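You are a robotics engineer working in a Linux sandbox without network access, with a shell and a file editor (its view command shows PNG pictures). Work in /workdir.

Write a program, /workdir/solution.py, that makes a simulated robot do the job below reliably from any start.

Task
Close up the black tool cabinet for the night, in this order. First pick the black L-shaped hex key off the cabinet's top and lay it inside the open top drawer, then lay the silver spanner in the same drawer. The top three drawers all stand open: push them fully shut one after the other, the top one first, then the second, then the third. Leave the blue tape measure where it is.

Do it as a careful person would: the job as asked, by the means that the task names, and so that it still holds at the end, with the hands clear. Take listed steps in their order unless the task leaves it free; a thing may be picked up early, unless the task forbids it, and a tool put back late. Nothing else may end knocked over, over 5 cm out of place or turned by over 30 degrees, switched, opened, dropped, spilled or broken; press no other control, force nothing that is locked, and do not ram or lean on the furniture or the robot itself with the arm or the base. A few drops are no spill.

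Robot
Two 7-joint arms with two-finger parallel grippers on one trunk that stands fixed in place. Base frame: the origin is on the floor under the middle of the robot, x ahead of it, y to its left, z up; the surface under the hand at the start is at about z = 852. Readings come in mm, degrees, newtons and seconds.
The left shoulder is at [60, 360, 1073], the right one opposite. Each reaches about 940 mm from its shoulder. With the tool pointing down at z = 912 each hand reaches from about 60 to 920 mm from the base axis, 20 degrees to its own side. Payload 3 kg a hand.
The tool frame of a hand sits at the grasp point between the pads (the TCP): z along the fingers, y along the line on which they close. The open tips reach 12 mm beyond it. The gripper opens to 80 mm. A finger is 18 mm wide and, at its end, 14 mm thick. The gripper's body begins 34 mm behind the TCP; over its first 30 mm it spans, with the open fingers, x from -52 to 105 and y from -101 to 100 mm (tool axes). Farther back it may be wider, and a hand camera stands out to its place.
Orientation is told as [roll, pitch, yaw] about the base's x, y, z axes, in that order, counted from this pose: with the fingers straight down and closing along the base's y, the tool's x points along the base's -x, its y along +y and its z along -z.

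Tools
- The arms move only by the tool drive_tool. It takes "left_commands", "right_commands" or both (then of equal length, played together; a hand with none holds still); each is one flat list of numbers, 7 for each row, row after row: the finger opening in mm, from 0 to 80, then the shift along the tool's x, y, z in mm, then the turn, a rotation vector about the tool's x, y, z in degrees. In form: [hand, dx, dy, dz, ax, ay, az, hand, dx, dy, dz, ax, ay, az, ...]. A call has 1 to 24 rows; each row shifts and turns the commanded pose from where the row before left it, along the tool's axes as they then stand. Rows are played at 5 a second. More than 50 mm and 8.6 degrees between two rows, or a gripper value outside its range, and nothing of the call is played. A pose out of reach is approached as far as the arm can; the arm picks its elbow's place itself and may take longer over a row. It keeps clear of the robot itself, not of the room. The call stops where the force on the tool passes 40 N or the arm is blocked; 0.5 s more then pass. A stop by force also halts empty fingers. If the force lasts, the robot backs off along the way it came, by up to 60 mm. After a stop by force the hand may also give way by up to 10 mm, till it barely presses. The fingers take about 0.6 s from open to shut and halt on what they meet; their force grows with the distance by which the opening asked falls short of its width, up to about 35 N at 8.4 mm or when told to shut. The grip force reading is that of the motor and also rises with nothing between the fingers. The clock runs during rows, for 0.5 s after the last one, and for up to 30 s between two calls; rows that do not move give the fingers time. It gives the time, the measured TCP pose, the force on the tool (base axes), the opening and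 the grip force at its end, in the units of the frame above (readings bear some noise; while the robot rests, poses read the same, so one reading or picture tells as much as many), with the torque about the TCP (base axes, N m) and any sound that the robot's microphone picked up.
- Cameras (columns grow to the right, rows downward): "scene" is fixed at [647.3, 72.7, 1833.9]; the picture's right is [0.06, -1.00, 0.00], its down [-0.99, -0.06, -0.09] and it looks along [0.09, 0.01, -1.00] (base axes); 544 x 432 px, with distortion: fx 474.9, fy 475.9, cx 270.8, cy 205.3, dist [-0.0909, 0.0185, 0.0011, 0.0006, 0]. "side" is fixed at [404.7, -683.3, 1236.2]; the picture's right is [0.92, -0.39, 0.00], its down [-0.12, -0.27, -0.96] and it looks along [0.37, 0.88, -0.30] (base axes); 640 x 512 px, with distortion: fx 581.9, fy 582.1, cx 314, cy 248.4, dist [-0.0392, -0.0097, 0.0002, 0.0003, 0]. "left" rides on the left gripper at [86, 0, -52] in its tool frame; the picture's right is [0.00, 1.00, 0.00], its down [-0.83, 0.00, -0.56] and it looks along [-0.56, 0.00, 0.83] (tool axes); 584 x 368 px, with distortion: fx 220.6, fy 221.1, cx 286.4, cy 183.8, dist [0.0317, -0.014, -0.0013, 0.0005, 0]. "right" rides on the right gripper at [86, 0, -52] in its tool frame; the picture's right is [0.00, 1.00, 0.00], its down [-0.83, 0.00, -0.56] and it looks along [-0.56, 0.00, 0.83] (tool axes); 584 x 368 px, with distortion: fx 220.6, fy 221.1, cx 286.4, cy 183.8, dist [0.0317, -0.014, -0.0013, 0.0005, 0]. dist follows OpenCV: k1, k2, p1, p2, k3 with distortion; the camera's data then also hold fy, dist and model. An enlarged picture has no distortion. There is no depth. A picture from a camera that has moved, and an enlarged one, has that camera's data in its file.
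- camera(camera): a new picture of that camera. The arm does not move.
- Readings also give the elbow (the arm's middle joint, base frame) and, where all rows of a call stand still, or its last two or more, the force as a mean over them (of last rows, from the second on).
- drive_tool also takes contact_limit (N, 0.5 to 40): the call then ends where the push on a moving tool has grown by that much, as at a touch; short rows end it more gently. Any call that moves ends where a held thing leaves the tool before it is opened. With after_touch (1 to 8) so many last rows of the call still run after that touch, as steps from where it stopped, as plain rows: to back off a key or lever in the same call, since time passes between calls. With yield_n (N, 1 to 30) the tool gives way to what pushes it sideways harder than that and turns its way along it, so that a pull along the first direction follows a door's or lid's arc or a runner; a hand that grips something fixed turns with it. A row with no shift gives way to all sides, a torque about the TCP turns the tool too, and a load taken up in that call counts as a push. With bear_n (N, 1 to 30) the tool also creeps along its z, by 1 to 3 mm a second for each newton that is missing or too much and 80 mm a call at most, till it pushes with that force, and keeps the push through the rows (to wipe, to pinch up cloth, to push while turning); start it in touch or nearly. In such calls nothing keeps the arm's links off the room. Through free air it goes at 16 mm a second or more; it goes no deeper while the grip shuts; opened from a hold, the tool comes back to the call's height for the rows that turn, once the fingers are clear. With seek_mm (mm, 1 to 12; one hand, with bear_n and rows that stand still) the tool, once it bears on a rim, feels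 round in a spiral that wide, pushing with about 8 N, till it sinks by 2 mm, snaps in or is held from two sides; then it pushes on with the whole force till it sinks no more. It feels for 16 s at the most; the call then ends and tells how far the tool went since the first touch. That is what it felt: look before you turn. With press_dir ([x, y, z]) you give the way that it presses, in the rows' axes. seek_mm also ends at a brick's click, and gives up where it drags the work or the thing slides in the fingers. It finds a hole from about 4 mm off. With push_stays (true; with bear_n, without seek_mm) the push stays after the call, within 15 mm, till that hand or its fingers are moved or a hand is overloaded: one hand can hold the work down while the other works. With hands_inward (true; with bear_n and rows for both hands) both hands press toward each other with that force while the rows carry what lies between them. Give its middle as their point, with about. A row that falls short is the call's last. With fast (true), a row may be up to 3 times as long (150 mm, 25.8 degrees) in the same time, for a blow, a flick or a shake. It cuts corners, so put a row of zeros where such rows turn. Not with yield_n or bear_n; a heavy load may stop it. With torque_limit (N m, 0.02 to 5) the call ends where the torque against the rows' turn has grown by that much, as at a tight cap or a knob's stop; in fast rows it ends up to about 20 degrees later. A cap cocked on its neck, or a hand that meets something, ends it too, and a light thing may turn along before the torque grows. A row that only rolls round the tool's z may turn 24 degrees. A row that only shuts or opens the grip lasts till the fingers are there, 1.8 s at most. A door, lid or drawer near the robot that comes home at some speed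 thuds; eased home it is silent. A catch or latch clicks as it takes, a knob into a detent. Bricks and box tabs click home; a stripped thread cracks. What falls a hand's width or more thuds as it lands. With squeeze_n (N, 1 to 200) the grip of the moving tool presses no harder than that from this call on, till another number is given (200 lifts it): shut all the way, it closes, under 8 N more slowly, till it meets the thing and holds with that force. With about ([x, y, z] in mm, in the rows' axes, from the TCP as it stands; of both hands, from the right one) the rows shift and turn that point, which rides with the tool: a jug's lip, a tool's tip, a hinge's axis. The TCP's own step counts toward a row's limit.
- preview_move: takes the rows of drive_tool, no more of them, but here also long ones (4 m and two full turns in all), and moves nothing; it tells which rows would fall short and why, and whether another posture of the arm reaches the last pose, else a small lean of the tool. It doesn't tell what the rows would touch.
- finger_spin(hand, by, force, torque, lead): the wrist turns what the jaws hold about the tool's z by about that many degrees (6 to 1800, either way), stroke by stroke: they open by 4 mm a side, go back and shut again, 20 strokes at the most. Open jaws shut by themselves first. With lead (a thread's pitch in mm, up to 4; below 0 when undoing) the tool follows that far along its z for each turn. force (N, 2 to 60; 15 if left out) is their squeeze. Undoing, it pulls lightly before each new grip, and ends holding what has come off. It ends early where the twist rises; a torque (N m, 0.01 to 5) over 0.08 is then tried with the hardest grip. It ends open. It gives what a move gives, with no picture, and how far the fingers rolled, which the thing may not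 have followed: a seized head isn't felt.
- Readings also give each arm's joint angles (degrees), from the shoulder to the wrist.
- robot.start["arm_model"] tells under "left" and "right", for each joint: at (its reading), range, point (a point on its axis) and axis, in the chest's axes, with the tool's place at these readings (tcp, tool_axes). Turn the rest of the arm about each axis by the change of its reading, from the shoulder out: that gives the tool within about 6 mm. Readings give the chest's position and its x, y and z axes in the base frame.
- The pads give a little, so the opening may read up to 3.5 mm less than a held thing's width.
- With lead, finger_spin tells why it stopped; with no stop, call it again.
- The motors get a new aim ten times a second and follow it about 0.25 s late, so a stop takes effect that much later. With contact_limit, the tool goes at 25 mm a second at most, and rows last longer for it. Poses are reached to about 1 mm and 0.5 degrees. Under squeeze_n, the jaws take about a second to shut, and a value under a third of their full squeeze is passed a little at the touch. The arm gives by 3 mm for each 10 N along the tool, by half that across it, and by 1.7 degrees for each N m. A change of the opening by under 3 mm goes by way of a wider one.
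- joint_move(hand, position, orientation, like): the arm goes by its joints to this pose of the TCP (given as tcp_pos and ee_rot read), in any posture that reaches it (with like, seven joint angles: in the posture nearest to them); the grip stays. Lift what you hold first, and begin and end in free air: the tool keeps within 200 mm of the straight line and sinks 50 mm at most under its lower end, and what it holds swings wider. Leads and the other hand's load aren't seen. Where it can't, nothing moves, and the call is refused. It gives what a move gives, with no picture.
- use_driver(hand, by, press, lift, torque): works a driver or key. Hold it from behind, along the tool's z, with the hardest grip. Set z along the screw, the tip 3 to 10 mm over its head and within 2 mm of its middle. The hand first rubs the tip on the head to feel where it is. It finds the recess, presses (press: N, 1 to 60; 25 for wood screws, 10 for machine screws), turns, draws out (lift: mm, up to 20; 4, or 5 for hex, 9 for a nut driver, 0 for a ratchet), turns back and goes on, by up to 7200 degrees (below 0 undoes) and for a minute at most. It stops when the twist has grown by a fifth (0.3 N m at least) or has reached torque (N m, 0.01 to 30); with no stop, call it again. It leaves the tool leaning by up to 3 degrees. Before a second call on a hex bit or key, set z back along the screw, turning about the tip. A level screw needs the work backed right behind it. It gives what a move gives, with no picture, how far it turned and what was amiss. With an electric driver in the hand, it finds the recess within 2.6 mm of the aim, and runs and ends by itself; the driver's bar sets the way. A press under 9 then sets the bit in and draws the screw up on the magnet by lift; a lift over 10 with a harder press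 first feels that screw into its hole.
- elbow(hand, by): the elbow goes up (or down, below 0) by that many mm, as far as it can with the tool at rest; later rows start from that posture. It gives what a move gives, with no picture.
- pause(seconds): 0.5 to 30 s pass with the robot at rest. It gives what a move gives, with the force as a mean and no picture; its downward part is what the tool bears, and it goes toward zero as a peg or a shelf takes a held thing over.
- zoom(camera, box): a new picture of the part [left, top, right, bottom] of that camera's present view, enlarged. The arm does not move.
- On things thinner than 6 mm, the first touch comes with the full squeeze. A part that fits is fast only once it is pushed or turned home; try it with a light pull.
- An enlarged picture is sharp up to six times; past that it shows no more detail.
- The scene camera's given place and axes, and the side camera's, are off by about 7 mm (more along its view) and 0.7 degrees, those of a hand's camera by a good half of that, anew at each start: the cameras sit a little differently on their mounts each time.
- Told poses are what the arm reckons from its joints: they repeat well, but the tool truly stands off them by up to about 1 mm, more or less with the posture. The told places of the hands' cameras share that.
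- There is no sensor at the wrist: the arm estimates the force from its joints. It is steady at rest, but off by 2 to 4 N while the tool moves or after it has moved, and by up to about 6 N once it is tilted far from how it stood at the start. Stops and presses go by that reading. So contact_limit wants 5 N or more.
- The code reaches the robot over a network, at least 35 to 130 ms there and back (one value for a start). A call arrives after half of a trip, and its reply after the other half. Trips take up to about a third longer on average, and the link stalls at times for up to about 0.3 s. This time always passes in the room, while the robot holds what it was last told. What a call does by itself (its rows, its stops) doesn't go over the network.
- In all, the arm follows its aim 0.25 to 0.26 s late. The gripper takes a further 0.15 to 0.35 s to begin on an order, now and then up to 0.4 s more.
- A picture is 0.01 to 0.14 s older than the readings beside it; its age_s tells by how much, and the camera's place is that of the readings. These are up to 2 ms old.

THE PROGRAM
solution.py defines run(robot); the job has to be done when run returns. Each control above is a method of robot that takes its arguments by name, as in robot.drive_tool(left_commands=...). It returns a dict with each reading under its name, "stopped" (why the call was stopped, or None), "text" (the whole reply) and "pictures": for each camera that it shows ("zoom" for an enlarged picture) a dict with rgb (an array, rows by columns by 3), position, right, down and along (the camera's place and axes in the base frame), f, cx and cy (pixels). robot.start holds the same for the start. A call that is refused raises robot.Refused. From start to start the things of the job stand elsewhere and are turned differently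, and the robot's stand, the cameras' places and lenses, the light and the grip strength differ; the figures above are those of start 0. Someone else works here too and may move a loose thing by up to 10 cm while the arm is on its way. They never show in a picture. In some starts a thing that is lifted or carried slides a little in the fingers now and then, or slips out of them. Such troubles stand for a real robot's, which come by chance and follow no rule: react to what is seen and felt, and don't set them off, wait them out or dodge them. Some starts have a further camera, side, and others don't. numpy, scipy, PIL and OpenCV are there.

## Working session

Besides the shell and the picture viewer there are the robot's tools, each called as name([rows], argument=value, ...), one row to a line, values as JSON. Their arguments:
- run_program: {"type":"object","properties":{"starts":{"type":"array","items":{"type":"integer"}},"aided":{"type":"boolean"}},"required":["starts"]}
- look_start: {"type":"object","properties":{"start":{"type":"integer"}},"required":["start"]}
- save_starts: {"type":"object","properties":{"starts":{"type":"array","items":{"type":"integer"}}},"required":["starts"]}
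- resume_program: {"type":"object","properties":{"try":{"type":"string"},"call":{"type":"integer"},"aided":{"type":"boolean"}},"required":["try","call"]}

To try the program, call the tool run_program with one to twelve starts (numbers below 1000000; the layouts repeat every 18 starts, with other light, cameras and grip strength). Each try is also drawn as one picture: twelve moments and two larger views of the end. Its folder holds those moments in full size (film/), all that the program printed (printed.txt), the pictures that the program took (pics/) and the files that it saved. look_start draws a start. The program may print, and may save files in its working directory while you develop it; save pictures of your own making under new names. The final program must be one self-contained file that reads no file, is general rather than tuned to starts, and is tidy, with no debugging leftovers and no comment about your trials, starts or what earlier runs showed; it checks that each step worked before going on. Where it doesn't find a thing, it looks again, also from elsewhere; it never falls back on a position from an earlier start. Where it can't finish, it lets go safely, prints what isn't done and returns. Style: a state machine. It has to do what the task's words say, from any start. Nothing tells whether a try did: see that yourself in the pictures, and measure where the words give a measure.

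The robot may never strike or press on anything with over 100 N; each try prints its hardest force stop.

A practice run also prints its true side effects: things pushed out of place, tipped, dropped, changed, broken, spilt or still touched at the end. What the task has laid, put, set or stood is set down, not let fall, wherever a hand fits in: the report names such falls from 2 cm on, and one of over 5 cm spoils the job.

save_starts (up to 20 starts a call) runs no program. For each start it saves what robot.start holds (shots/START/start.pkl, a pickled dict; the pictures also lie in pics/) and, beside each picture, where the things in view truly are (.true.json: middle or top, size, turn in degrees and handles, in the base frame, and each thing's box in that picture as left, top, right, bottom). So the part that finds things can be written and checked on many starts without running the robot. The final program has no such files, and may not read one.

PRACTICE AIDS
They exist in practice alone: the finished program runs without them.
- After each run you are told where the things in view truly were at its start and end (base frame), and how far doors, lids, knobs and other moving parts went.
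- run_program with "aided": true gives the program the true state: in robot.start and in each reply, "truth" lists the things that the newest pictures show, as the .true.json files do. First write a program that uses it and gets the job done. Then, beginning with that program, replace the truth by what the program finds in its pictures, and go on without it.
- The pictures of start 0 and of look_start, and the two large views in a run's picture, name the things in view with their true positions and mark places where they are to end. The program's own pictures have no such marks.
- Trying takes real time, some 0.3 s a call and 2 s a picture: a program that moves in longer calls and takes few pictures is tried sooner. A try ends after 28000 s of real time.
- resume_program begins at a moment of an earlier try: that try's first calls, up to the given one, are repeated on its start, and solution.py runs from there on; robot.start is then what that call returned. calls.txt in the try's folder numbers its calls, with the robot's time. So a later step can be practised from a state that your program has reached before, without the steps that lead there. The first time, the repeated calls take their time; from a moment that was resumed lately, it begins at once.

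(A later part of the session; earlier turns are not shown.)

```bash
cd /workdir/dev; sed -n 1,450p sol.py
```

```text
"""Lay the hex key and the spanner in the tool cabinet's top drawer, then shut three drawers.

Lengths are in mm and angles in degrees. Plans are made in the cabinet's frame: a runs from the
middle of its face into it, b to the left, z up from the floor. A hand pose is (a, b, z, yaw, pitch):
the fingers always close along a level line, and with a positive pitch the hand's camera is uppermost.
"""
import copy
import itertools
import math
from collections import Counter
from dataclasses import dataclass, field, replace
from enum import Enum, auto

import cv2
import numpy as np
from scipy.optimize import minimize
from scipy.spatial.transform import Rotation

# ---------------------------------------------------------------- the robot and the things

HANDS = ("left", "right")
SIDE = {"left": 1.0, "right": -1.0}
WRIST_BACK, WRIST_OUT = 207.0, 88.0      # the wrist centre, behind the TCP and off the tool's axis
UPPER_ARM, FOREARM, ELBOW_KINKS = 326.6, 392.8, (14.6, 12.1)
STRETCH = (300.0, 711.0)                 # usable distances from the shoulder to the wrist centre
TWIST = (-190.0, 100.0)                  # usable angles of the last joint
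TOOL_DOWN = np.diag([-1.0, 1.0, -1.0])

DEPTH, HALF_WIDTH, TOP_Z, RIM_Z, RIM = 460.0, 340.0, 960.0, 972.0, 10.0
FLOOR_Z, WALL_Z, PANEL_Z, HANDLE_Z = 852.0, 909.0, 930.0, 924.0    # of the top drawer
HALF_DRAWER, HALF_PANEL, HALF_HANDLE = 303.0, 318.0, 295.0
PANEL, HANDLE, HANDLE_ROOT, LIP, DRAWER_STEP = 21.0, 32.5, 3.0, 24.0, 93.5
RUNNER = 360.0                           # how far a drawer may be drawn out
DRAWERS = ("top", "second", "third")
TRAVEL_Z = 1110.0


@dataclass(frozen=True)
class Shape:
    """A loose thing: rectangles (x0, x1, y0, y1) in its own frame, and where the fingers can get at it."""
    name: str
    parts: tuple
    height: float
    balance: tuple = (0.0, 0.0)
    holds: tuple = ()                    # (x, y, direction of the bar, its width)


KEY = Shape("hex key", ((-4.5, 104.5, -4.5, 4.5), (-4.5, 4.5, 4.5, 40.5)), 9.0, (37.0, 6.0),
            tuple((x, 0.0, 0.0, 9.0) for x in (4, 24, 34, 44, 56, 68, 80, 94))
            + ((0.0, 26.0, 90.0, 9.0), (0.0, 32.0, 90.0, 9.0)))
SPANNER = Shape("spanner", ((-65.0, 58.0, -7.0, 7.0), (58.0, 87.0, -15.0, 15.0), (-87.0, -65.0, -11.0, 11.0)),
                9.0, (2.0, 0.0), tuple((x, 0.0, 0.0, 13.0) for x in (-68, -52, -39, -26, -13, 0, 13, 26, 42, 64)))
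TAPE = Shape("tape measure", ((-37.0, 37.0, -18.0, 18.0),), 67.0)


def turn(points, angle):
    """Turn points about the vertical; they may have two or more coordinates."""
    points = np.array(points, float)
    c, s = np.cos(np.radians(angle)), np.sin(np.radians(angle))
    x, y = points[..., 0].copy(), points[..., 1].copy()
    points[..., 0], points[..., 1] = c * x - s * y, s * x + c * y
    return points


def wrap(angle):
    return (angle + 180.0) % 360.0 - 180.0


def unit(vectors):
    return vectors / np.linalg.norm(vectors, axis=-1, keepdims=True)


def box(a0, a1, b0, b1, z0, z1):
    """A solid as (middle, half sizes, yaw)."""
    return [(a0 + a1) / 2, (b0 + b1) / 2, (z0 + z1) / 2, abs(a1 - a0) / 2, abs(b1 - b0) / 2, (z1 - z0) / 2, 0.0]


def balls(xs, ys, zs, radius):
    return [(x, y, z, radius) for x in xs for y in ys for z in zs]


def clearance(spheres, solids):
    """The least distance between spheres (x, y, z, radius) and solids; below zero they overlap."""
    spheres, solids = np.reshape(spheres, (-1, 4)), np.reshape(solids, (-1, 7))
    if not len(solids):
        return np.inf
    offsets = np.abs(turn(spheres[:, None, :3] - solids[:, :3], -solids[:, 6])) - solids[:, 3:6]
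    distance = np.linalg.norm(np.maximum(offsets, 0.0), axis=2) + np.minimum(offsets.max(axis=2), 0.0)
    return float((distance - spheres[:, 3:]).min())


@dataclass
class Thing:
    """A shape lying somewhere in the cabinet's frame."""
    shape: Shape
    at: np.ndarray
    yaw: float
    z: float = TOP_Z
    mirror: float = 1.0
    score: float = 0.0

    def spot(self, points):
        return self.at + turn(np.asarray(points, float) * (1.0, self.mirror), self.yaw)

    @property
    def middle(self):
        return self.spot(self.shape.balance)

    def moved(self, pivot, shift, angle):
        return Thing(self.shape, pivot + shift + turn(self.at - pivot, angle), self.yaw + angle, self.z, self.mirror)

    def apart(self, other):
        """How far the same thing has gone between two sightings, at the end that went farthest."""
        ends = [(x, y) for x0, x1, y0, y1 in self.shape.parts for x, y in ((x0, y0), (x1, y1))]
        return float(np.hypot(np.linalg.norm(self.spot(ends) - other.spot(ends), axis=1).max(), self.z - other.z))

    def strays(self, there, spots):
        """By what angle the thing, which trails behind a pressed spot, fails to turn as it should on its way there."""
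        angle, levers = there.yaw - self.yaw, spots - self.middle
        drags = there.middle + turn(levers, angle) - spots
        spread = np.mean([(x - self.shape.balance[0]) ** 2 for x in np.linspace(*self.shape.parts[0][:2])])
        trailing = (turn(levers, angle / 2 + 90.0) * drags).sum(axis=-1) / ((levers ** 2).sum(axis=-1) + 1.5 * spread)
        return np.abs(angle - np.degrees(trailing))

    def corners(self):
        return np.array([(*self.spot((x, y)), z) for x0, x1, y0, y1 in self.shape.parts
                         for x in (x0, x1) for y in (y0, y1) for z in (self.z, self.z + self.shape.height)])

    def solids(self):
        boxes = (box(*part, self.z, self.z + self.shape.height) for part in self.shape.parts)
        return [[*self.spot(each[:2]), *each[2:6], self.yaw] for each in boxes]

    def spheres(self):
        radius = 4.0
        points = self.spot([point for x0, x1, y0, y1 in self.shape.parts for point in itertools.product(
            np.linspace(x0 + radius, x1 - radius, int((x1 - x0) / 8) + 1),
            np.linspace(y0 + radius, y1 - radius, int((y1 - y0) / 8) + 1))])
        return np.c_[points, np.full(len(points), self.z + self.shape.height / 2), np.full(len(points), radius)]


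BODY = np.array(
    balls((-10, 10), np.linspace(-92, 92, 15), (-44,), 10.0)
    + balls((-17, 17), np.linspace(-91, 91, 11), (-62, -80, -98), 12.0)
    + balls((-47, -33), (-11, 0, 11), (-49, -62, -75), 5.5)
    + [(94, 0, -66, 20.0), (75, 0, -75, 6.0), (60, 0, -82, 6.0), (45, 0, -88, 6.0)]
    + balls((0,), (0,), (-140, -175, -210, -250), 46.0) + balls((-14, 14), (-66, 66), (-130,), 23.0))


def finger_spheres(opening):
    half = opening / 2
    return np.array([ball for side in (-1, 1) for ball in (
        balls((-7, 0, 7), side * (half + np.array([2, 7, 12])), (10, 4, -2), 2.0)
        + balls((-5, 5), (side * (half + 12),), (-9,), 5.0)
        + balls((-5, 5), (side * (half + 17),), (-18,), 5.5)
        + balls((-5, 5), (side * (half + 20),), (-28,), 6.0))])


def tool_axes(pose):
    """The tool's x, y and z as columns."""
    cy, sy = np.cos(np.radians(pose[3])), np.sin(np.radians(pose[3]))
    cp, sp = np.cos(np.radians(pose[4])), np.sin(np.radians(pose[4]))
    return np.array([[-cy * cp, -sy, -cy * sp], [-sy * cp, cy, -sy * sp], [sp, 0.0, -cp]])


def carried(spheres, pose):
    """Spheres given in the tool's frame, where they are at a pose."""
    return np.c_[pose[:3] + spheres[:, :3] @ tool_axes(pose).T, spheres[:, 3]]


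def in_hand(spheres, pose):
    return np.c_[(spheres[:, :3] - pose[:3]) @ tool_axes(pose), spheres[:, 3]]


def tip_drop(pitch):
    """How far the fingertips' lowest edge hangs under the TCP."""
    return 12.0 * np.cos(np.radians(pitch)) + 9.0 * abs(np.sin(np.radians(pitch)))


def shifted(pose, a=0.0, b=0.0, z=0.0):
    return pose + np.array([a, b, z, 0.0, 0.0])


def backed(pose, distance):
    """The pose drawn back along the fingers."""
    return shifted(pose, *(-distance * tool_axes(pose)[:, 2]))


def between(poses, step, turn_step):
    """The poses on the straight way through the given ones, the first left out."""
    way = []
    for start, end in zip(poses, poses[1:]):
        change = end - start
        count = int(max(1, np.ceil(np.linalg.norm(change[:3]) / step), np.ceil(np.hypot(*change[3:]) / turn_step)))
        way += [start + change * (i + 1) / count for i in range(count)]
    return way


@dataclass
class Cabinet:
    """Where the cabinet stands in the base frame and how far its drawers are out."""
    at: np.ndarray
    yaw: float
    out: list = field(default_factory=lambda: [0.0, 0.0, 0.0])

    def to_base(self, points):
        return turn(points, self.yaw) + np.append(self.at, 0.0)

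    def from_base(self, points):
        return turn(np.asarray(points) - np.append(self.at, 0.0), -self.yaw)

    def with_drawer(self, index, out):
        return replace(self, out=[out if i == index else each for i, each in enumerate(self.out)])

    def shows(self, points, eye):
        """Which points just over the top, or over the top drawer's floor, an eye sees against a plain ground."""
        def within(z, a0, a1, half):
            crossing = points + (eye - points) * (z - points[..., 2:]) / (eye[2] - points[..., 2:])
            a, b = crossing[..., 0], crossing[..., 1]
            return (a > a0 + 2.0) & (a < a1 - 2.0) & (np.abs(b) < half - 2.0)

        if points[..., 2].min() > TOP_Z:
            areas = (RIM, DEPTH - RIM, HALF_WIDTH - RIM), (-100.0, 0.0, HALF_DRAWER - 20.0)
            return np.any([within(TOP_Z, *area) & within(RIM_Z, *area) for area in areas], axis=0)
        return (np.all([within(z, PANEL - self.out[0], DEPTH, HALF_DRAWER - 4.0) for z in (FLOOR_Z, PANEL_Z)], axis=0)
                & np.all([within(z, -np.inf, 0.0, np.inf) for z in (PANEL_Z, RIM_Z)], axis=0))

    def has_room_for(self, thing):
        """Whether a thing can lie as it was seen: on the top, perhaps across its front rim, or in the top drawer."""
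        a, b, _ = thing.corners().T
        if thing.z == TOP_Z:
            return thing.middle[0] > -8.0 and 36.0 < a.max() < DEPTH and np.abs(b).max() < HALF_WIDTH
        return a.min() > PANEL - 10.0 - self.out[0] and np.abs(b).max() < HALF_DRAWER + 6.0

    def drawer_solids(self, index):
        out, down = self.out[index], index * DRAWER_STEP
        return [box(-out, PANEL - out, -HALF_PANEL, HALF_PANEL, PANEL_Z - DRAWER_STEP - down, PANEL_Z - down),
                box(-out - HANDLE, -out, -HALF_HANDLE, HALF_HANDLE, HANDLE_Z - LIP - down, HANDLE_Z - down),
                box(-out, 1.0, -HALF_DRAWER, HALF_DRAWER, FLOOR_Z - 8.0 - down, FLOOR_Z - down),
                *(box(-out, 1.0, side * (HALF_DRAWER - 4.0), side * HALF_DRAWER, FLOOR_Z - down, WALL_Z - down)
                  for side in (-1, 1))]

    def solids(self):
        """The cabinet, and the space behind and beside it, where other furniture stands."""
        return [box(0.0, DEPTH, -HALF_WIDTH, HALF_WIDTH, 0.0, TOP_Z),
                box(0.0, RIM, -HALF_WIDTH, HALF_WIDTH, TOP_Z - 20.0, RIM_Z + 1.0),
                box(DEPTH - RIM, DEPTH + 500.0, -2000.0, 2000.0, 0.0, 2500.0),
                box(-HANDLE, 0.0, -HALF_HANDLE, HALF_HANDLE, 0.0, HANDLE_Z - 3 * DRAWER_STEP),
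                *(box(0.0, DEPTH, side * (HALF_WIDTH - RIM), side * HALF_WIDTH, TOP_Z - 20.0, RIM_Z + 1.0)
                  for side in (-1, 1)),
                *(box(-20.0, DEPTH, side * 600.0, side * 2000.0, 0.0, 2500.0) for side in (-1, 1)),
                *(solid for index in range(3) for solid in self.drawer_solids(index))]


class Arm:
    """One arm's kinematics in the cabinet's frame: quick estimates of its reach, and its full postures."""

    def __init__(self, hand, start, cabinet):
        model, chest = start["arm_model"][hand], np.array(start["chest axes"])
        self.hand, self.side, self.ahead = hand, SIDE[hand], -cabinet.yaw
        self.home, self.limits = np.array(model["at"]), np.array(model["range"])
        self.points = cabinet.from_base(start["chest position"] + np.array([*model["point"], model["tcp"]]) @ chest)
        self.axes = unit(turn(np.array([*model["axis"], *model["tool_axes"]]) @ chest, -cabinet.yaw))
        self.shoulder = self.points[0]

    def stretch(self, pose):
        along = tool_axes(pose)[:, 2]
        to_shoulder = self.shoulder - pose[:3] + WRIST_BACK * along
        axial = to_shoulder @ along
        return float(np.hypot(axial, np.linalg.norm(to_shoulder - axial * along) - WRIST_OUT))

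    def bearing(self, pose):
        a, b, _ = backed(pose, WRIST_BACK)[:3] - self.shoulder
        return self.ahead + wrap(np.degrees(np.arctan2(b, a)) - self.ahead)

    def twist(self, pose):
        return self.side * (pose[3] - self.bearing(pose))

    def unwound(self, pose, twist=sum(TWIST) / 2):
        """The same pose with its yaw counted so that the last joint is nearest to this twist."""
        turns = np.round((twist - self.twist(pose)) / 360.0)
        return pose + np.array([0.0, 0.0, 0.0, 360.0 * self.side * turns, 0.0])

    def allows(self, pose):
        return STRETCH[0] <= self.stretch(pose) <= STRETCH[1] and TWIST[0] <= self.twist(pose) <= TWIST[1]

    def spheres(self, pose):
        """The hand without its fingers, and the wrist."""
        along = tool_axes(pose)[:, 2]
        inward = turn((-1.0, 0.0, 0.0), self.bearing(pose))
        inward = unit(inward - (inward @ along) * along)
        wrist, across = pose[:3] - WRIST_BACK * along + WRIST_OUT * inward, np.cross(along, inward)
        return np.r_[carried(BODY, pose), [[*(wrist + offset * across), 48.0] for offset in (-45.0, 0.0, 45.0)]]

    def chain(self, joints):
        """A point and the axis of each joint, followed by the TCP and the tool's axes."""
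        points, axes = self.points.copy(), self.axes.copy()
        changes = np.asarray(joints) - self.home
        turns = Rotation.from_rotvec(self.axes[:7] * changes[:, None], degrees=True).as_matrix()
        for i in range(6, -1, -1):
            points[i + 1:] = points[i] + (points[i + 1:] - points[i]) @ turns[i].T
            axes[i + 1:] = axes[i + 1:] @ turns[i].T
        return points, axes

    def links(self, joints):
        """Spheres round the upper arm, the elbow, the forearm and the wrist."""
        points, axes = self.chain(joints)
        back = axes[4] * np.sign(axes[4] @ (points[3] - points[4]))
        return np.array([[*(points[0] + share * (points[2] - points[0])), 72.0] for share in (0.0, 0.33, 0.67, 1.0)]
                        + [[*(points[3] + offset * axes[3]), 62.0] for offset in (-55.0, 55.0)]
                        + [[*(points[4] + distance * back), 62.0] for distance in (130.0, 210.0, 290.0, 370.0)]
                        + [[*(points[4] + distance * back + offset * axes[5]), 50.0]
                           for distance in (0.0, 90.0) for offset in (-80.0, 0.0, 80.0)])

    def plain_posture(self, pose):
        """Rough joint angles for a pose, with the whole arm in one upright plane."""
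        bearing, stretch, along = self.bearing(pose), min(self.stretch(pose), STRETCH[1]), tool_axes(pose)[:, 2]
        outward = turn((1.0, 0.0, 0.0), bearing)
        lean = np.arctan2(along @ outward, -along[2])
        rise = pose[2] + WRIST_BACK * np.cos(lean) - WRIST_OUT * np.sin(lean) - self.shoulder[2]
        slope, at_shoulder, at_wrist = np.degrees([
            np.arcsin(np.clip(rise / stretch, -1.0, 1.0)),
            np.arccos((UPPER_ARM ** 2 + stretch ** 2 - FOREARM ** 2) / (2 * UPPER_ARM * stretch)),
            np.arccos((FOREARM ** 2 + stretch ** 2 - UPPER_ARM ** 2) / (2 * FOREARM * stretch))])
        upper, fore = slope + at_shoulder + ELBOW_KINKS[0], slope - at_wrist - ELBOW_KINKS[1]
        return np.array([self.side * (self.ahead - bearing), 90.0 - upper, 0.0, upper - fore, 0.0,
                         90.0 + fore - np.degrees(lean), self.twist(pose)])

    def posture(self, pose, swivel, seed=None):
        """Joint angles for a pose, with the elbow swung sideways from the top by about swivel; else None."""
        joints, wanted = self.plain_posture(pose) if seed is None else seed, tool_axes(pose)
        low, high = (self.limits + (4.0, -4.0)).T
        ease = np.diag([0.0, 0.0, 20.0, 0.0, 30.0, 0.0, 0.0])
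        for round_ in range(30):
            points, axes = self.chain(joints)
            error = np.r_[pose[:3] - points[7], 300.0 * Rotation.from_matrix(wanted @ axes[7:]).as_rotvec()]
            jacobian = np.r_[np.cross(axes[:7], points[7] - points[:7]).T, 300.0 * axes[:7].T]
            lean = np.r_[np.cross(axes[:3], axes[3])[:, 2], np.zeros(4)]
            wishes = np.r_[100.0 * (np.sin(np.radians(swivel)) - axes[3, 2]), -ease @ np.radians(joints)]
            stiffness = np.diag(np.where((joints <= low) | (joints >= high), 300.0, 50.0))
            step = np.degrees(np.linalg.lstsq(np.r_[3.0 * jacobian, [100.0 * lean], ease, stiffness],
                                              np.r_[3.0 * error, 0.85 ** round_ * wishes, np.zeros(7)], rcond=None)[0])
            joints = np.clip(joints + step * min(1.0, 15.0 / np.abs(step).max()), low, high)
            if np.abs(step).max() < 0.4:
                break
        return joints if np.linalg.norm(error) < 5.0 else None


# ---------------------------------------------------------------- planning

BODY_ROOM, FINGER_ROOM, LOAD_ROOM, ARM_ROOM = 5.0, 2.0, 6.0, 20.0
HOVER_UP, HOVER_BACK = 24.0, 75.0
LIFT, RELEASE, PUSH_RUN_UP = 32.0, 22.0, 30.0
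ALONG_HANDLE = np.arange(-200.0, 201.0, 50.0)
PINCH_PITCHES = (-20.0, -10.0, -5.0, 0.0, 5.0, 10.0, 20.0, 25.0, 30.0)
PRESSES = ((0.0, -6.0), (0.0, 0.0), (0.0, 6.0), (-20.0, 9.0),    # a pitch, and the tool's x where the tips touch
           (20.0, -9.0), (30.0, -9.0), (40.0, -9.0), (48.0, -9.0))


def cheapest(entries):
    """Entries that begin with their cost, in the order of it."""
    return sorted(entries, key=lambda entry: entry[0])


@dataclass
class Touch:
    """How a hand takes hold of a thing, and its way on from there."""
    hand: str
    pose: np.ndarray
    thing: Thing
    cost: float
    width: float = 0.0                    # of the bar between the fingers; 0 for a press from above
    opening: float = 0.0
    swivel: float = 0.0
    way: list = None

    @property
    def above(self):
        return shifted(self.pose, z=HOVER_UP)

    @property
    def hover(self):
        return backed(self.above, HOVER_BACK)

    @property
    def approach(self):
        return [self.hover, backed(self.above, HOVER_BACK / 2), self.above, self.pose]

    @property
    def stations(self):
        return [self.hover, self.pose, self.way[-1]]

    @property
    def load(self):
        return in_hand(self.thing.spheres(), self.pose)

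    def taken_to(self, pose):
        """The thing, once it has gone along with the hand to a pose on the same level."""
        return self.thing.moved(self.pose[:2], pose[:2] - self.pose[:2], pose[3] - self.pose[3])

    def resembles(self, other):
        change = np.abs(self.pose - other.pose)
        return self.hand == other.hand and np.linalg.norm(change[:3]) < 25.0 and change[3:].max() < 13.0

    def repeats(self, other):
        return self.resembles(other) and self.width == other.width and self.thing.apart(other.thing) < 10.0


@dataclass
class Push:
    """A straight push on a drawer's handle, while the hand may lean further over."""
    hand: str
    drawer: int
    b: float
    yaw: float
    pitches: tuple                        # at the start and at the end
    length: float
    cost: float = 0.0
    swivel: float = 0.0

    def pose(self, out):
        """The pose with the fingertips on the handle's lip when the drawer is out so far."""
        pitch = np.interp(out, (15.0, self.length), self.pitches[::-1])
        pose = np.array([-HANDLE - out, self.b, HANDLE_Z - LIP / 2 - self.drawer * DRAWER_STEP, self.yaw, pitch])
        tips = np.array([(-9.0, y, 12.0) for y in (-14.0, 14.0)]) @ tool_axes(pose).T
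        return shifted(pose, -tips[:, 0].max(), 0.0, -tips[0, 2])

    @property
    def stations(self):
        return [self.pose(share * self.length) for share in (1.0, 0.5, 0.0)]

    def repeats(self, other):
        return self.hand == other.hand and abs(self.b - other.b) < 75.0


class Planner:
    """Finds poses and ways that the arms reach and that keep clear of the cabinet and the things."""

    def __init__(self, cabinet, arms, others, failed=()):
        self.cabinet, self.arms, self.failed = cabinet, arms, failed
        self.loose = [solid for thing in others for solid in thing.solids()]
        self.solids = np.array(cabinet.solids() + self.loose)

    def standing_on(self, z):
        """The solids that rise above a surface."""
        return self.solids[self.solids[:, 2] + self.solids[:, 5] > z + 1.0]

    def room(self, hand, pose, opening, load=None):
        """The clearance of a hand in free air, with what it holds."""
        spheres = [self.arms[hand].spheres(pose), carried(finger_spheres(opening), pose)]
        if load is not None:
```

```bash
cd /workdir/dev; sed -n 450,880p sol.py
```

```text
        if load is not None:
            spheres.append(carried(load, pose))
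        return clearance(np.vstack(spheres), self.solids)

    def passable(self, hand, poses, opening, load=None, room=LOAD_ROOM):
        way = between(poses, 20.0, 8.0)
        return (all(self.arms[hand].allows(pose) for pose in way)
                and all(self.room(hand, pose, opening, load) >= room for pose in way))

    def elbow(self, hand, poses):
        """The swivel that takes the arm best through the poses, and its cost; None if none does."""
        arm, best = self.arms[hand], None
        for swivel in (0.0, -15.0, 15.0, -30.0, 30.0):
            joints, cost = None, 0.0
            for pose in poses:
                joints = arm.posture(pose, swivel, joints)
                room = -np.inf if joints is None else clearance(arm.links(joints), self.solids)
                if room < ARM_ROOM:
                    break
                slack = np.abs(arm.limits - joints[:, None]).min()
                cost = max(cost, 0.1 * abs(swivel) + 0.25 * max(0.0, 80.0 - room) + 0.5 * max(0.0, 20.0 - slack)
                           + 0.1 * max(0.0, abs(joints[4]) - 50.0))
            else:
                if best is None or cost < best[1]:
                    best = swivel, cost
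            if best and best[1] <= 0.1 * (abs(swivel) + 15.0):
                break
        return best

    def route(self, hand, start, end, opening):
        """Waypoints for an empty hand: straight if that is clear, else upright over everything."""
        arm = self.arms[hand]

        def raised(pose):
            return shifted(pose, z=max(0.0, TRAVEL_Z - pose[2]))

        def overhead(pose):
            high = raised(pose) * (1.0, 1.0, 1.0, 1.0, 0.0)
            while arm.stretch(high) > STRETCH[1] - 40.0:
                high = shifted(high, *(10.0 * unit(arm.shoulder[:2] - high[:2])))
            return high

        room = min(30.0, self.room(hand, start, opening) - 1.0, self.room(hand, end, opening) - 1.0)
        for middle in ([], [np.array([*end[:2], *start[2:]])], [np.array([*start[:2], *end[2:]])],
                       [overhead(start)], [overhead(end)], [raised(start)], [raised(end)],
                       [overhead(start), overhead(end)], [overhead(start), raised(end)], [raised(start), overhead(end)],
                       [raised(start), raised(end)]):
            if self.passable(hand, [start, *middle, end], opening, room=room):
                return [*middle, end]
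        return [raised(start), overhead(start), overhead(end), raised(end), end]

    def hops(self, hand, start, waypoints, swivel):
        """A way in short steps, each with a swivel that keeps the elbow clear; the last has the given one."""
        poses = between([start, *waypoints], 120.0, 35.0)
        return [(pose, (self.elbow(hand, [pose]) or (swivel,))[0]) for pose in poses[:-1]] + [(poses[-1], swivel)]

    def stands(self, poses):
        """Of some poses (hand, pose), those that are well in reach and clear, with their swivels, easiest first."""
        found = []
        for hand, pose in poses:
            arm = self.arms[hand]
            pose = arm.unwound(pose)
            elbow = arm.allows(pose) and self.room(hand, pose, 80.0) > 40.0 and self.elbow(hand, [pose])
            if elbow:
                cost = elbow[1] + 0.02 * abs(arm.stretch(pose) - 550.0) + 0.02 * abs(arm.twist(pose))
                found.append((cost, hand, pose, elbow[0]))
        return [stand[1:] for stand in cheapest(found)]

    def parking(self, hand, eye):
        """A roomy pose near the shoulder, off to its side, in which the arm hides little of the cabinet from an eye."""
        arm, found = self.arms[hand], []
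        rays = unit(Chart((80.0, 0.0), 320.0, 40.0).points(TOP_Z).reshape(-1, 1, 3) - eye)
        for aside in (0.0, 15.0, 30.0, 55.0, 80.0):
            yaw = arm.ahead + arm.side * aside
            pose = np.array([*(arm.shoulder + turn((340.0, 0.0, 130.0), yaw)), yaw, 0.0])
            spheres = np.r_[arm.links(arm.plain_posture(pose)), arm.spheres(pose)]
            hidden = (np.linalg.norm(np.cross(rays, spheres[:, :3] - eye), axis=2) < spheres[:, 3] + 12.0).any(axis=1)
            tight = max(0.0, 80.0 - self.room(hand, pose, 80.0))
            found.append((2.0 * tight + 100.0 * hidden.mean() + 0.2 * abs(aside - 30.0), pose))
        return cheapest(found)[0][1]

    def ranked(self, touches, steps, like, most):
        """The best few touches that pass all the steps; each step may add to their cost."""
        good = []
        for touch in sorted(touches, key=lambda each: each.cost):
            bound = good[0].cost + 6.0 if good else np.inf
            if touch.cost > bound or len(good) == most:
                break
            wanted = (like is None or touch.resembles(like)) and not any(touch.repeats(other) for other in self.failed)
            if wanted and all(step(touch) and touch.cost < bound for step in steps):
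                good = sorted(good + [touch], key=lambda each: each.cost)
        return good

    def fit_body(self, touch):
        arm = self.arms[touch.hand]
        if not all(arm.allows(pose) for pose in touch.approach):
            return False
        room = clearance(np.vstack([arm.spheres(pose) for pose in touch.approach]), self.solids)
        touch.cost += 1.5 * max(0.0, 14.0 - room)
        return room >= BODY_ROOM

    def fit_elbow(self, touch):
        found = self.elbow(touch.hand, touch.stations)
        if found:
            touch.swivel, touch.cost = found[0], touch.cost + found[1]
        return bool(found)

    # ------------------------------------------------------------ lifting a thing into the drawer

    def picks(self, thing, like=None, most=10):
        """Pinches that take a thing into the drawer, best first; at the rim's height if it lies across that."""
        touches = []
        if thing.z == TOP_Z and thing.corners()[:, 0].min() < 2.0:
            thing = replace(thing, z=RIM_Z)
        for (x, y, direction, width), arm, flip, pitch in itertools.product(
                thing.shape.holds, self.arms.values(), (0.0, 180.0), PINCH_PITCHES):
            spot = thing.spot((x, y))
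            offset = np.linalg.norm(spot - thing.middle)
            pose = arm.unwound(np.array([*spot, thing.z + tip_drop(pitch), thing.yaw + direction + flip, pitch]))
            if offset < 45.0 and arm.allows(pose):
                cost = (0.5 * abs(pitch) + 0.25 * offset + 0.002 * offset ** 2
                        + 0.25 * max(0.0, arm.stretch(pose) - 680.0) + 0.03 * abs(arm.twist(pose)))
                touches.append(Touch(arm.hand, pose, thing, cost, width))
        return self.ranked(touches, (self.fit_body, self.fit_fingers, self.fit_carry, self.fit_elbow), like, most)

    def fit_fingers(self, touch):
        """Give a pinch the opening that leaves its fingers the most room."""
        around, best = self.standing_on(touch.thing.z), -np.inf
        near = np.r_[around, touch.thing.solids()]
        for opening in touch.width + np.array([4, 6, 8, 11, 15, 20, 26, 34]):
            fingers = [carried(finger_spheres(opening), pose) for pose in touch.approach[2:]]
            if clearance(fingers[-1], around) < 0.5:
                break
            room = min(12.0, clearance(np.vstack(fingers), near))
            if room > best:
                best, touch.opening = room, opening
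        touch.cost += 0.25 * (12.0 - best) ** 2
        return best >= FINGER_ROOM and self.passable(touch.hand, touch.approach[:3], touch.opening, room=3.0)

    def fit_carry(self, touch):
        found = self.carry_way(touch.hand, touch.pose, touch.load, touch.width)
        if found:
            touch.way, touch.cost = found[0], touch.cost + found[1]
        return bool(found)

    def carry_way(self, hand, start, load, width):
        """The lowest clear way from a pose to a berth, and its cost; None if there is none."""
        for cost, berth in itertools.islice(self.berths(hand, start, load, width), 8):
            for lift in (LIFT, 55.0, 85.0, TOP_Z - FLOOR_Z + LIFT):
                up, over = shifted(start, z=lift), shifted(berth, z=start[2] + lift - berth[2])
                for way in ([up, over], [up, np.array([*over[:3], *up[3:]]), over]):
                    if self.passable(hand, way, width, load):
                        return [*way, berth], cost + 0.1 * (lift - LIFT)
        return None

    def berths(self, hand, start, load, width):
        """Poses that lay the load on the drawer's floor, best first, each with its cost."""
        arm, pitch = self.arms[hand], start[4]
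        gap, found = self.cabinet.out[0] - PANEL, []
        low = np.r_[finger_spheres(width + RELEASE), load]
        for yaw in np.arange(0.0, 360.0, 6.0):
            pose = np.array([0.0, 0.0, FLOOR_Z + tip_drop(pitch), yaw, pitch])
            a, _, z, radius = carried(np.r_[BODY, low], pose).T
            inner = (a + radius)[z - radius < RIM_Z + 5.0].max()
            outer = (a - radius)[z - radius < PANEL_Z + 5.0].min()
            spare = (gap - inner + outer) / 2
            if spare < LOAD_ROOM:
                continue
            for b in np.arange(-200.0, 201.0, 40.0):
                berth = arm.unwound(shifted(pose, -inner - spare, b))
                if arm.allows(berth):
                    cost = (2.0 * max(0.0, 18.0 - spare) + 0.04 * abs(berth[3] - start[3]) + 0.015 * abs(b - start[1])
                            + 0.01 * abs(b) + 0.1 * max(0.0, abs(arm.stretch(berth) - 550.0) - 110.0)
                            + 0.2 * max(0.0, 80.0 - math.dist(berth[:3], start[:3])))
                    found.append((cost, spare, berth))
        around, laid = self.standing_on(FLOOR_Z), [solid for solid in self.loose if solid[2] < TOP_Z]
        for cost, spare, berth in cheapest(found)[:150]:
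            needed = max(LOAD_ROOM, min(spare, 14.0) - 2.0)
            if (clearance(carried(low, berth), laid) > 30.0 and clearance(carried(low, berth), around) >= needed
                    and clearance(arm.spheres(berth), self.solids) >= needed):
                yield cost, berth

    # ------------------------------------------------------------ sliding a thing to where it can be lifted

    def slides(self, thing, like=None):
        """Presses with shut fingertips on a thing's back, which draw it to a better place, best first."""
        touches = []
        for (x, y, direction, _), arm, yaw, (pitch, tip) in itertools.product(
                thing.shape.holds, self.arms.values(), np.arange(0.0, 360.0, 15.0), PRESSES):
            spot = thing.spot((x, y))
            pose = np.array([*spot, thing.z + thing.shape.height, thing.yaw + direction + yaw, pitch])
            pose = arm.unwound(shifted(pose, *(-tool_axes(pose) @ (tip, 0.0, 12.0))))
            if arm.allows(pose):
                lengthwise = abs(np.sin(np.radians(yaw))) ** 4 if tip else 0.0
                cost = (0.3 * abs(pitch) + 0.2 * np.linalg.norm(spot - thing.middle) + 15.0 * lengthwise
                        + 0.4 * max(0.0, arm.stretch(pose) - 680.0) + 0.03 * abs(arm.twist(pose)))
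                touches.append(Touch(arm.hand, pose, thing, cost))
        havens = self.havens(thing)
        steps = self.fit_body, lambda touch: self.fit_slide(touch, havens), self.fit_elbow
        return self.ranked(touches, steps, like, 6) if havens else []

    def lean_for(self, upright):
        """The least pitch at which a hand reaches a pinch."""
        return next((pitch for pitch in np.arange(0.0, 26.0, 5.0) for arm in self.arms.values() for flip in (0.0, 180.0)
                     if arm.stretch(upright + (0.0, 0.0, 0.0, flip, pitch)) < 700.0), 60.0)

    def havens(self, thing):
        """Some places from which the thing could be lifted, even if it turns a little, as (cost, thing lying there)."""
        x, y, direction, _ = min(thing.shape.holds, key=lambda hold: math.dist(hold[:2], thing.shape.balance))
        around, spots = self.standing_on(thing.z), thing.spot([hold[:2] for hold in thing.shape.holds])
        tall, found = [solid for solid in self.loose if solid[2] > RIM_Z], []
        depths = np.arange(45.0, 260.0, 20.0) if thing.z == TOP_Z else -np.arange(60.0, self.cabinet.out[0] - 60, 15.0)
        for a, b, angle in itertools.product(depths, np.arange(-280.0, 281.0, 35.0), np.arange(-66.0, 67.0, 22.0)):
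            there = thing.moved(thing.middle, (a, b) - thing.middle, angle)
            pinch = np.array([*there.spot((x, y)), thing.z + tip_drop(0.0), there.yaw + direction, 0.0])
            leans = [self.lean_for(pinch + (0.0, 0.0, 0.0, slip, 0.0)) for slip in (0.0, -12.0, 12.0)]
            if leans[0] > 25.0 or clearance(there.spheres(), around) < 16.0:
                continue
            room = max(clearance(carried(BODY, pinch + (0.0, 0.0, 0.0, flip, 0.0)), around) for flip in (0.0, 180.0))
            swept = [thing.moved(thing.middle, share * (there.middle - thing.middle), share * angle).spheres()
                     for share in np.linspace(0.1, 1.0, 10)]
            tight = min(12.0, clearance(np.vstack(swept), around))
            if room > BODY_ROOM and tight > min(5.0, clearance(thing.spheres(), around)):
                ball = [*pinch[:2], thing.z + 5.0, 0.0]
                cost = (0.6 * np.mean(leans) + 0.03 * math.dist(there.middle, thing.middle) + 0.006 * angle ** 2
                        + 0.6 * max(0.0, 55.0 - clearance(ball, around)) + max(0.0, 18.0 - room)
                        + 0.15 * max(0.0, 130.0 - clearance(ball, tall)) + 12.0 - tight)
                found.append((cost + 0.5 * thing.strays(there, spots).min(), cost, there))
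        best = cheapest(found)[:24]
        return list(itertools.islice(((cost, there) for _, cost, there in best if self.picks(there, most=1)), 8))

    def fit_slide(self, touch, havens):
        """Give a press its way to the best haven that it reaches, else a part of such a way."""
        arm, thing, fingers = self.arms[touch.hand], touch.thing, finger_spheres(0.0)
        around = self.standing_on(thing.z)
        if clearance(np.vstack([carried(fingers, pose) for pose in touch.approach]), around) < 3.0:
            return False
        spot = touch.pose[:2] + 12.0 * tool_axes(touch.pose)[:2, 2]
        havens = cheapest((cost + 0.5 * thing.strays(there, spot), there) for cost, there in havens)
        for share, (cost, there) in itertools.product((1.0, 0.6, 0.3), havens):
            shift, angle = share * (there.middle - thing.middle), share * (there.yaw - thing.yaw)
            end = touch.pose + (0.0, 0.0, 0.0, angle, 0.0)
            end[:2] = thing.middle + shift + turn(touch.pose[:2] - thing.middle, angle)
            above = shifted(end, z=HOVER_UP)
            way = between([touch.pose, end, above, backed(above, HOVER_BACK)], 15.0, 6.0)
            if (all(arm.allows(pose) for pose in way)
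                    and all(clearance(carried(fingers, pose), around) > 3.0 for pose in way)
                    and all(clearance(arm.spheres(pose), self.solids) > BODY_ROOM for pose in way)):
                touch.way, touch.cost = [end], touch.cost + cost + 100.0 * (1.0 - share)
                return True
        return False

    # ------------------------------------------------------------ moving a drawer

    def pushes(self, index, hand_at_work):
        """Ways to push a drawer shut with the fingertips on its handle, best first."""
        out, found = self.cabinet.out[index], []
        solids = np.array(self.cabinet.with_drawer(index, 0.0).solids() + self.loose)
        for arm, b, yaw, first, last in itertools.product(
                self.arms.values(), ALONG_HANDLE, (0.0, -12.0, 12.0), (-25.0, -35.0, -45.0), (-35.0, -45.0, -55.0)):
            push = Push(arm.hand, index, b, yaw, (first, last), out + PUSH_RUN_UP)
            start, end = push.pose(push.length), push.pose(0.0)
            if first < last or not (arm.allows(start) and arm.allows(end)):
                continue
            room = min(clearance(arm.spheres(end), solids), clearance(arm.spheres(push.pose(out)), self.solids))
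            bend = min(arm.plain_posture(pose)[5] for pose in (start, end))
            if room > BODY_ROOM + 3.0:
                push.cost = (0.03 * abs(b) + 0.3 * abs(yaw) + 0.15 * (first - last) + 0.06 * abs(arm.twist(start))
                             + 0.8 * max(0.0, 20.0 - room) + 0.3 * max(0.0, 10.0 - bend)
                             + 0.1 * max(0.0, 430.0 - arm.stretch(start), arm.stretch(end) - 660.0)
                             + 6.0 * (arm.hand != hand_at_work))
                found.append(push)
        return self.ranked(found, (self.fit_elbow,), None, 4)

    def pull(self):
        """The easiest way to draw the top drawer out further with the fingertips behind its front, or None.

        Gives (hand, poses from above to the end, swivel). The drawer stays clear of the robot and in reach for a push.
        """
        out = self.cabinet.out[0]
        columns = [(*arm.shoulder[:2], HANDLE_Z, 90.0) for arm in self.arms.values()]
        for wider in np.arange(min(out + 80.0, RUNNER), out + 24.0, -14.0):
            then = self.cabinet.with_drawer(0, wider)
            if clearance(columns, then.drawer_solids(0)) < 0.0 or not Planner(then, self.arms, []).pushes(0, None):
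                continue
            ends = ((hand, np.array([PANEL + 9.0 - wider, b, PANEL_Z + 80.0, 0.0, 0.0]))
                    for hand in HANDS for b in ALONG_HANDLE)
            for hand, end, _ in self.stands(ends):
                above = shifted(end, a=wider - out + 14.0)
                poses = [above, shifted(above, z=-88.0), shifted(end, z=-88.0)]
                clear = self.passable(hand, poses[:2], 0.0) and self.arms[hand].allows(poses[2])
                elbow = clear and self.elbow(hand, poses)
                if elbow:
                    return hand, poses, elbow[0]
        return None

# ---------------------------------------------------------------- pictures

FINGER_HULL = np.array([(x, y, z) for x in (-11.0, 11.0)
                        for y, z in ((-1, 13), (15, 13), (-1, -7), (33, -24), (40, -40), (8, -40))])
FINGER_EDGES = np.array([[(9.0, 8.9, 7.6), (9.0, 9.0, -4.3)], [(6.1, 7.7, -5.2), (-7.5, 8.0, -5.0)],
                         [(9.0, 13.7, -4.2), (9.0, 13.6, 7.7)], [(10.0, 24.5, -21.1), (10.0, 15.5, -7.8)],
                         [(-10.0, 8.9, -6.1), (-10.0, 13.8, -15.7)]])


def cut(start, end, length=40.0):
    """A straight edge in short pieces, each with its two ends."""
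    stops = np.linspace(start, end, max(1, int(np.linalg.norm(np.subtract(end, start)[:3]) / length)) + 1)
    return np.stack([stops[:-1], stops[1:]], axis=1)


class View:
    """One picture with its camera's data. The mount is that camera's error: a shift and a turn in its own axes."""

    def __init__(self, camera, picture, mount):
        self.camera, self.mount = camera, mount
        self.rgb = np.asarray(picture["rgb"], np.float32)
        self.grey = self.rgb.mean(axis=2)
        self.free = np.pad(np.ones(np.subtract(self.grey.shape, 4), np.float32), 2)
        self.position = np.array(picture["position"], float)
        self.axes = np.array([picture[name] for name in ("right", "down", "along")], float)
        self.focal = np.array([picture["f"], picture.get("fy", picture["f"])])
        self.centre = np.array([picture["cx"], picture["cy"]])
        self.lens = np.zeros(5) if picture.get("dist") is None else np.array(picture["dist"], float)
        self.fingers = np.empty((0, 2, 3))

    def project(self, points, mount=None):
        """The pixels of points in the base frame; far off the picture for those that the lens can't see."""
        mount = self.mount if mount is None else mount
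        askew = Rotation.from_rotvec(mount[3:], degrees=True).as_matrix()
        local = ((points - self.position) @ self.axes.T - mount[:3]) @ askew
        x, y = (local[..., i] / np.maximum(local[..., 2], 1e-3) for i in (0, 1))
        k1, k2, p1, p2, _ = self.lens
        r2 = np.minimum(x * x + y * y, 3.0)
        x, y = np.clip(x, -9.0, 9.0), np.clip(y, -9.0, 9.0)
        radial = 1.0 + k1 * r2 + k2 * r2 * r2 + 2.0 * (p1 * y + p2 * x) * (r2 < 3.0)
        return self.centre + self.focal * np.stack([x * radial + p2 * r2, y * radial + p1 * r2], axis=-1)

    def outline(self, points, margin):
        """A mask of the hull of some points, widened by a few pixels."""
        mask = np.zeros_like(self.free)
        points = points[(points - self.position) @ self.axes[2] > 10.0]
        if len(points):
            hull = cv2.convexHull(np.round(self.project(points)).astype(np.int32))
            cv2.fillConvexPoly(mask, hull, 1.0)
            cv2.polylines(mask, [hull], True, 1.0, 2 * margin + 1)
        return mask

    def show_fingers(self, position, axes, gap):
        """Note where the camera's own fingers are: they hide things, and when wide open their edges are landmarks."""
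        for side in (-1.0, 1.0):
            hull = (FINGER_HULL + (0.0, gap / 2, 0.0)) * (1.0, side, 1.0)
            self.free *= 1.0 - self.outline(position + hull @ axes.T, 3)
        if gap > 70.0:
            edges = np.concatenate([cut(*edge, 4.0) for edge in FINGER_EDGES + (0.0, gap / 2, 0.0)])
            self.fingers = position + np.r_[edges[:, ::-1], edges * (1.0, -1.0, 1.0)] @ axes.T

    def without(self, cabinet, things):
        """The same view with these things masked out."""
        view = copy.copy(self)
        for part in (part for thing in things for part in thing.corners().reshape(-1, 8, 3)):
            view.free = view.free * (1.0 - self.outline(cabinet.to_base(part), 3))
        return view

    def hide(self, spheres):
        """Mask out parts of the robot."""
        depths = (spheres[:, :3] - self.position) @ self.axes[2]
        slants = np.linalg.norm(spheres[:, :3] - self.position, axis=1) / np.maximum(depths, 1.0)
        for pixel, depth, slant, radius in zip(self.project(spheres[:, :3]), depths, slants, spheres[:, 3]):
            if depth > radius and slant < 2.5:
                size = int(self.focal[0] * slant * (radius + 12.0) / depth)
                cv2.circle(self.free, np.round(pixel).astype(int).tolist(), size, 0.0, -1)


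def sample(image, pixels):
    pixels = np.asarray(pixels, np.float32)
    values = cv2.remap(image, pixels.reshape(len(pixels), -1, 2), None, cv2.INTER_LINEAR)
    return values.reshape(pixels.shape[:-1] + image.shape[2:])


class Chart:
    """A square of a level plane, cut into cells; its rows are counted along the first axis."""

    def __init__(self, middle, reach, cell):
        self.middle, self.cell, self.half = np.asarray(middle, float), cell, int(reach / cell)
        steps = np.arange(-self.half, self.half + 1) * cell
        self.places = self.middle + np.stack(np.meshgrid(steps, steps, indexing="ij"), axis=-1)

    def points(self, z):
        return np.dstack([self.places, np.full(self.places.shape[:2], z)])

    def slopes(self, layer, known, blur, most):
        """A layer's gradient per mm, cut off at a given size, and zero where the layer isn't known."""
        known = (known > 0.99).astype(np.float32)
        smooth = cv2.GaussianBlur(layer * known, (0, 0), blur) / (cv2.GaussianBlur(known, (0, 0), blur) + 1e-6)
        slopes = np.dstack(np.gradient(smooth, self.cell)) * cv2.erode(known, np.ones((3, 3)))[..., None]
        return (slopes * most / np.maximum(np.linalg.norm(slopes, axis=2, keepdims=True), most)).astype(np.float32)

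    def turned(self, layer, yaw):
        """The layer with its rows counted along another direction."""
        return cv2.warpAffine(layer, cv2.getRotationMatrix2D((self.half, self.half), -yaw, 1.0), layer.shape[:2])

    def turned_slopes(self, slopes, yaw):
        along, across = cv2.split(self.turned(slopes, yaw))
        c, s = float(np.cos(np.radians(yaw))), float(np.sin(np.radians(yaw)))
        return c * along + s * across, c * across - s * along

    def mean(self, layer, x0, x1, y0, y1):
        """For each cell, the layer's mean over a rectangle placed from that cell."""
        size = [2 * round(abs(high - low) / self.cell / 2) + 1 for low, high in ((y0, y1), (x0, x1))]
        return self.offset(cv2.blur(layer, size, borderType=cv2.BORDER_CONSTANT), (x0 + x1) / 2, (y0 + y1) / 2)

    def offset(self, layer, x, y):
        """For each cell, the layer's value so far from it."""
        return cv2.warpAffine(layer, np.array([[1.0, 0.0, -y / self.cell], [0.0, 1.0, -x / self.cell]]), layer.shape)

    def peak(self, layer, yaw):
        """The highest value of a turned layer, and its place."""
        index = np.unravel_index(layer.argmax(), layer.shape)
        return float(layer[index]), self.middle + turn((np.array(index) - self.half) * self.cell, yaw)


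def search_cabinet(view):
    """The cabinet's rough place in a picture: a dark top with a drawer toward the robot. Gives (score, cabinet)."""
    chart, light = Chart((600.0, 0.0), 1150.0, 6.0), np.log(cv2.GaussianBlur(view.grey, (0, 0), 1.0) + 8.0)
    top, low = (view.project(chart.points(z)) for z in (RIM_Z, HANDLE_Z - 5.0))
    top_slopes, low_slopes = (chart.slopes(sample(light, pixels), sample(view.free, pixels), 0.9, 0.025) / 0.025
                              for pixels in (top, low))
    darkest = np.percentile(light[view.free > 0.5], 20)
    brighter = np.clip((sample(light, top) - darkest - 0.25) / 0.12, 0.0, 4.0)
    dark = ((1.0 - brighter) * sample(view.free, top)).astype(np.float32)
```

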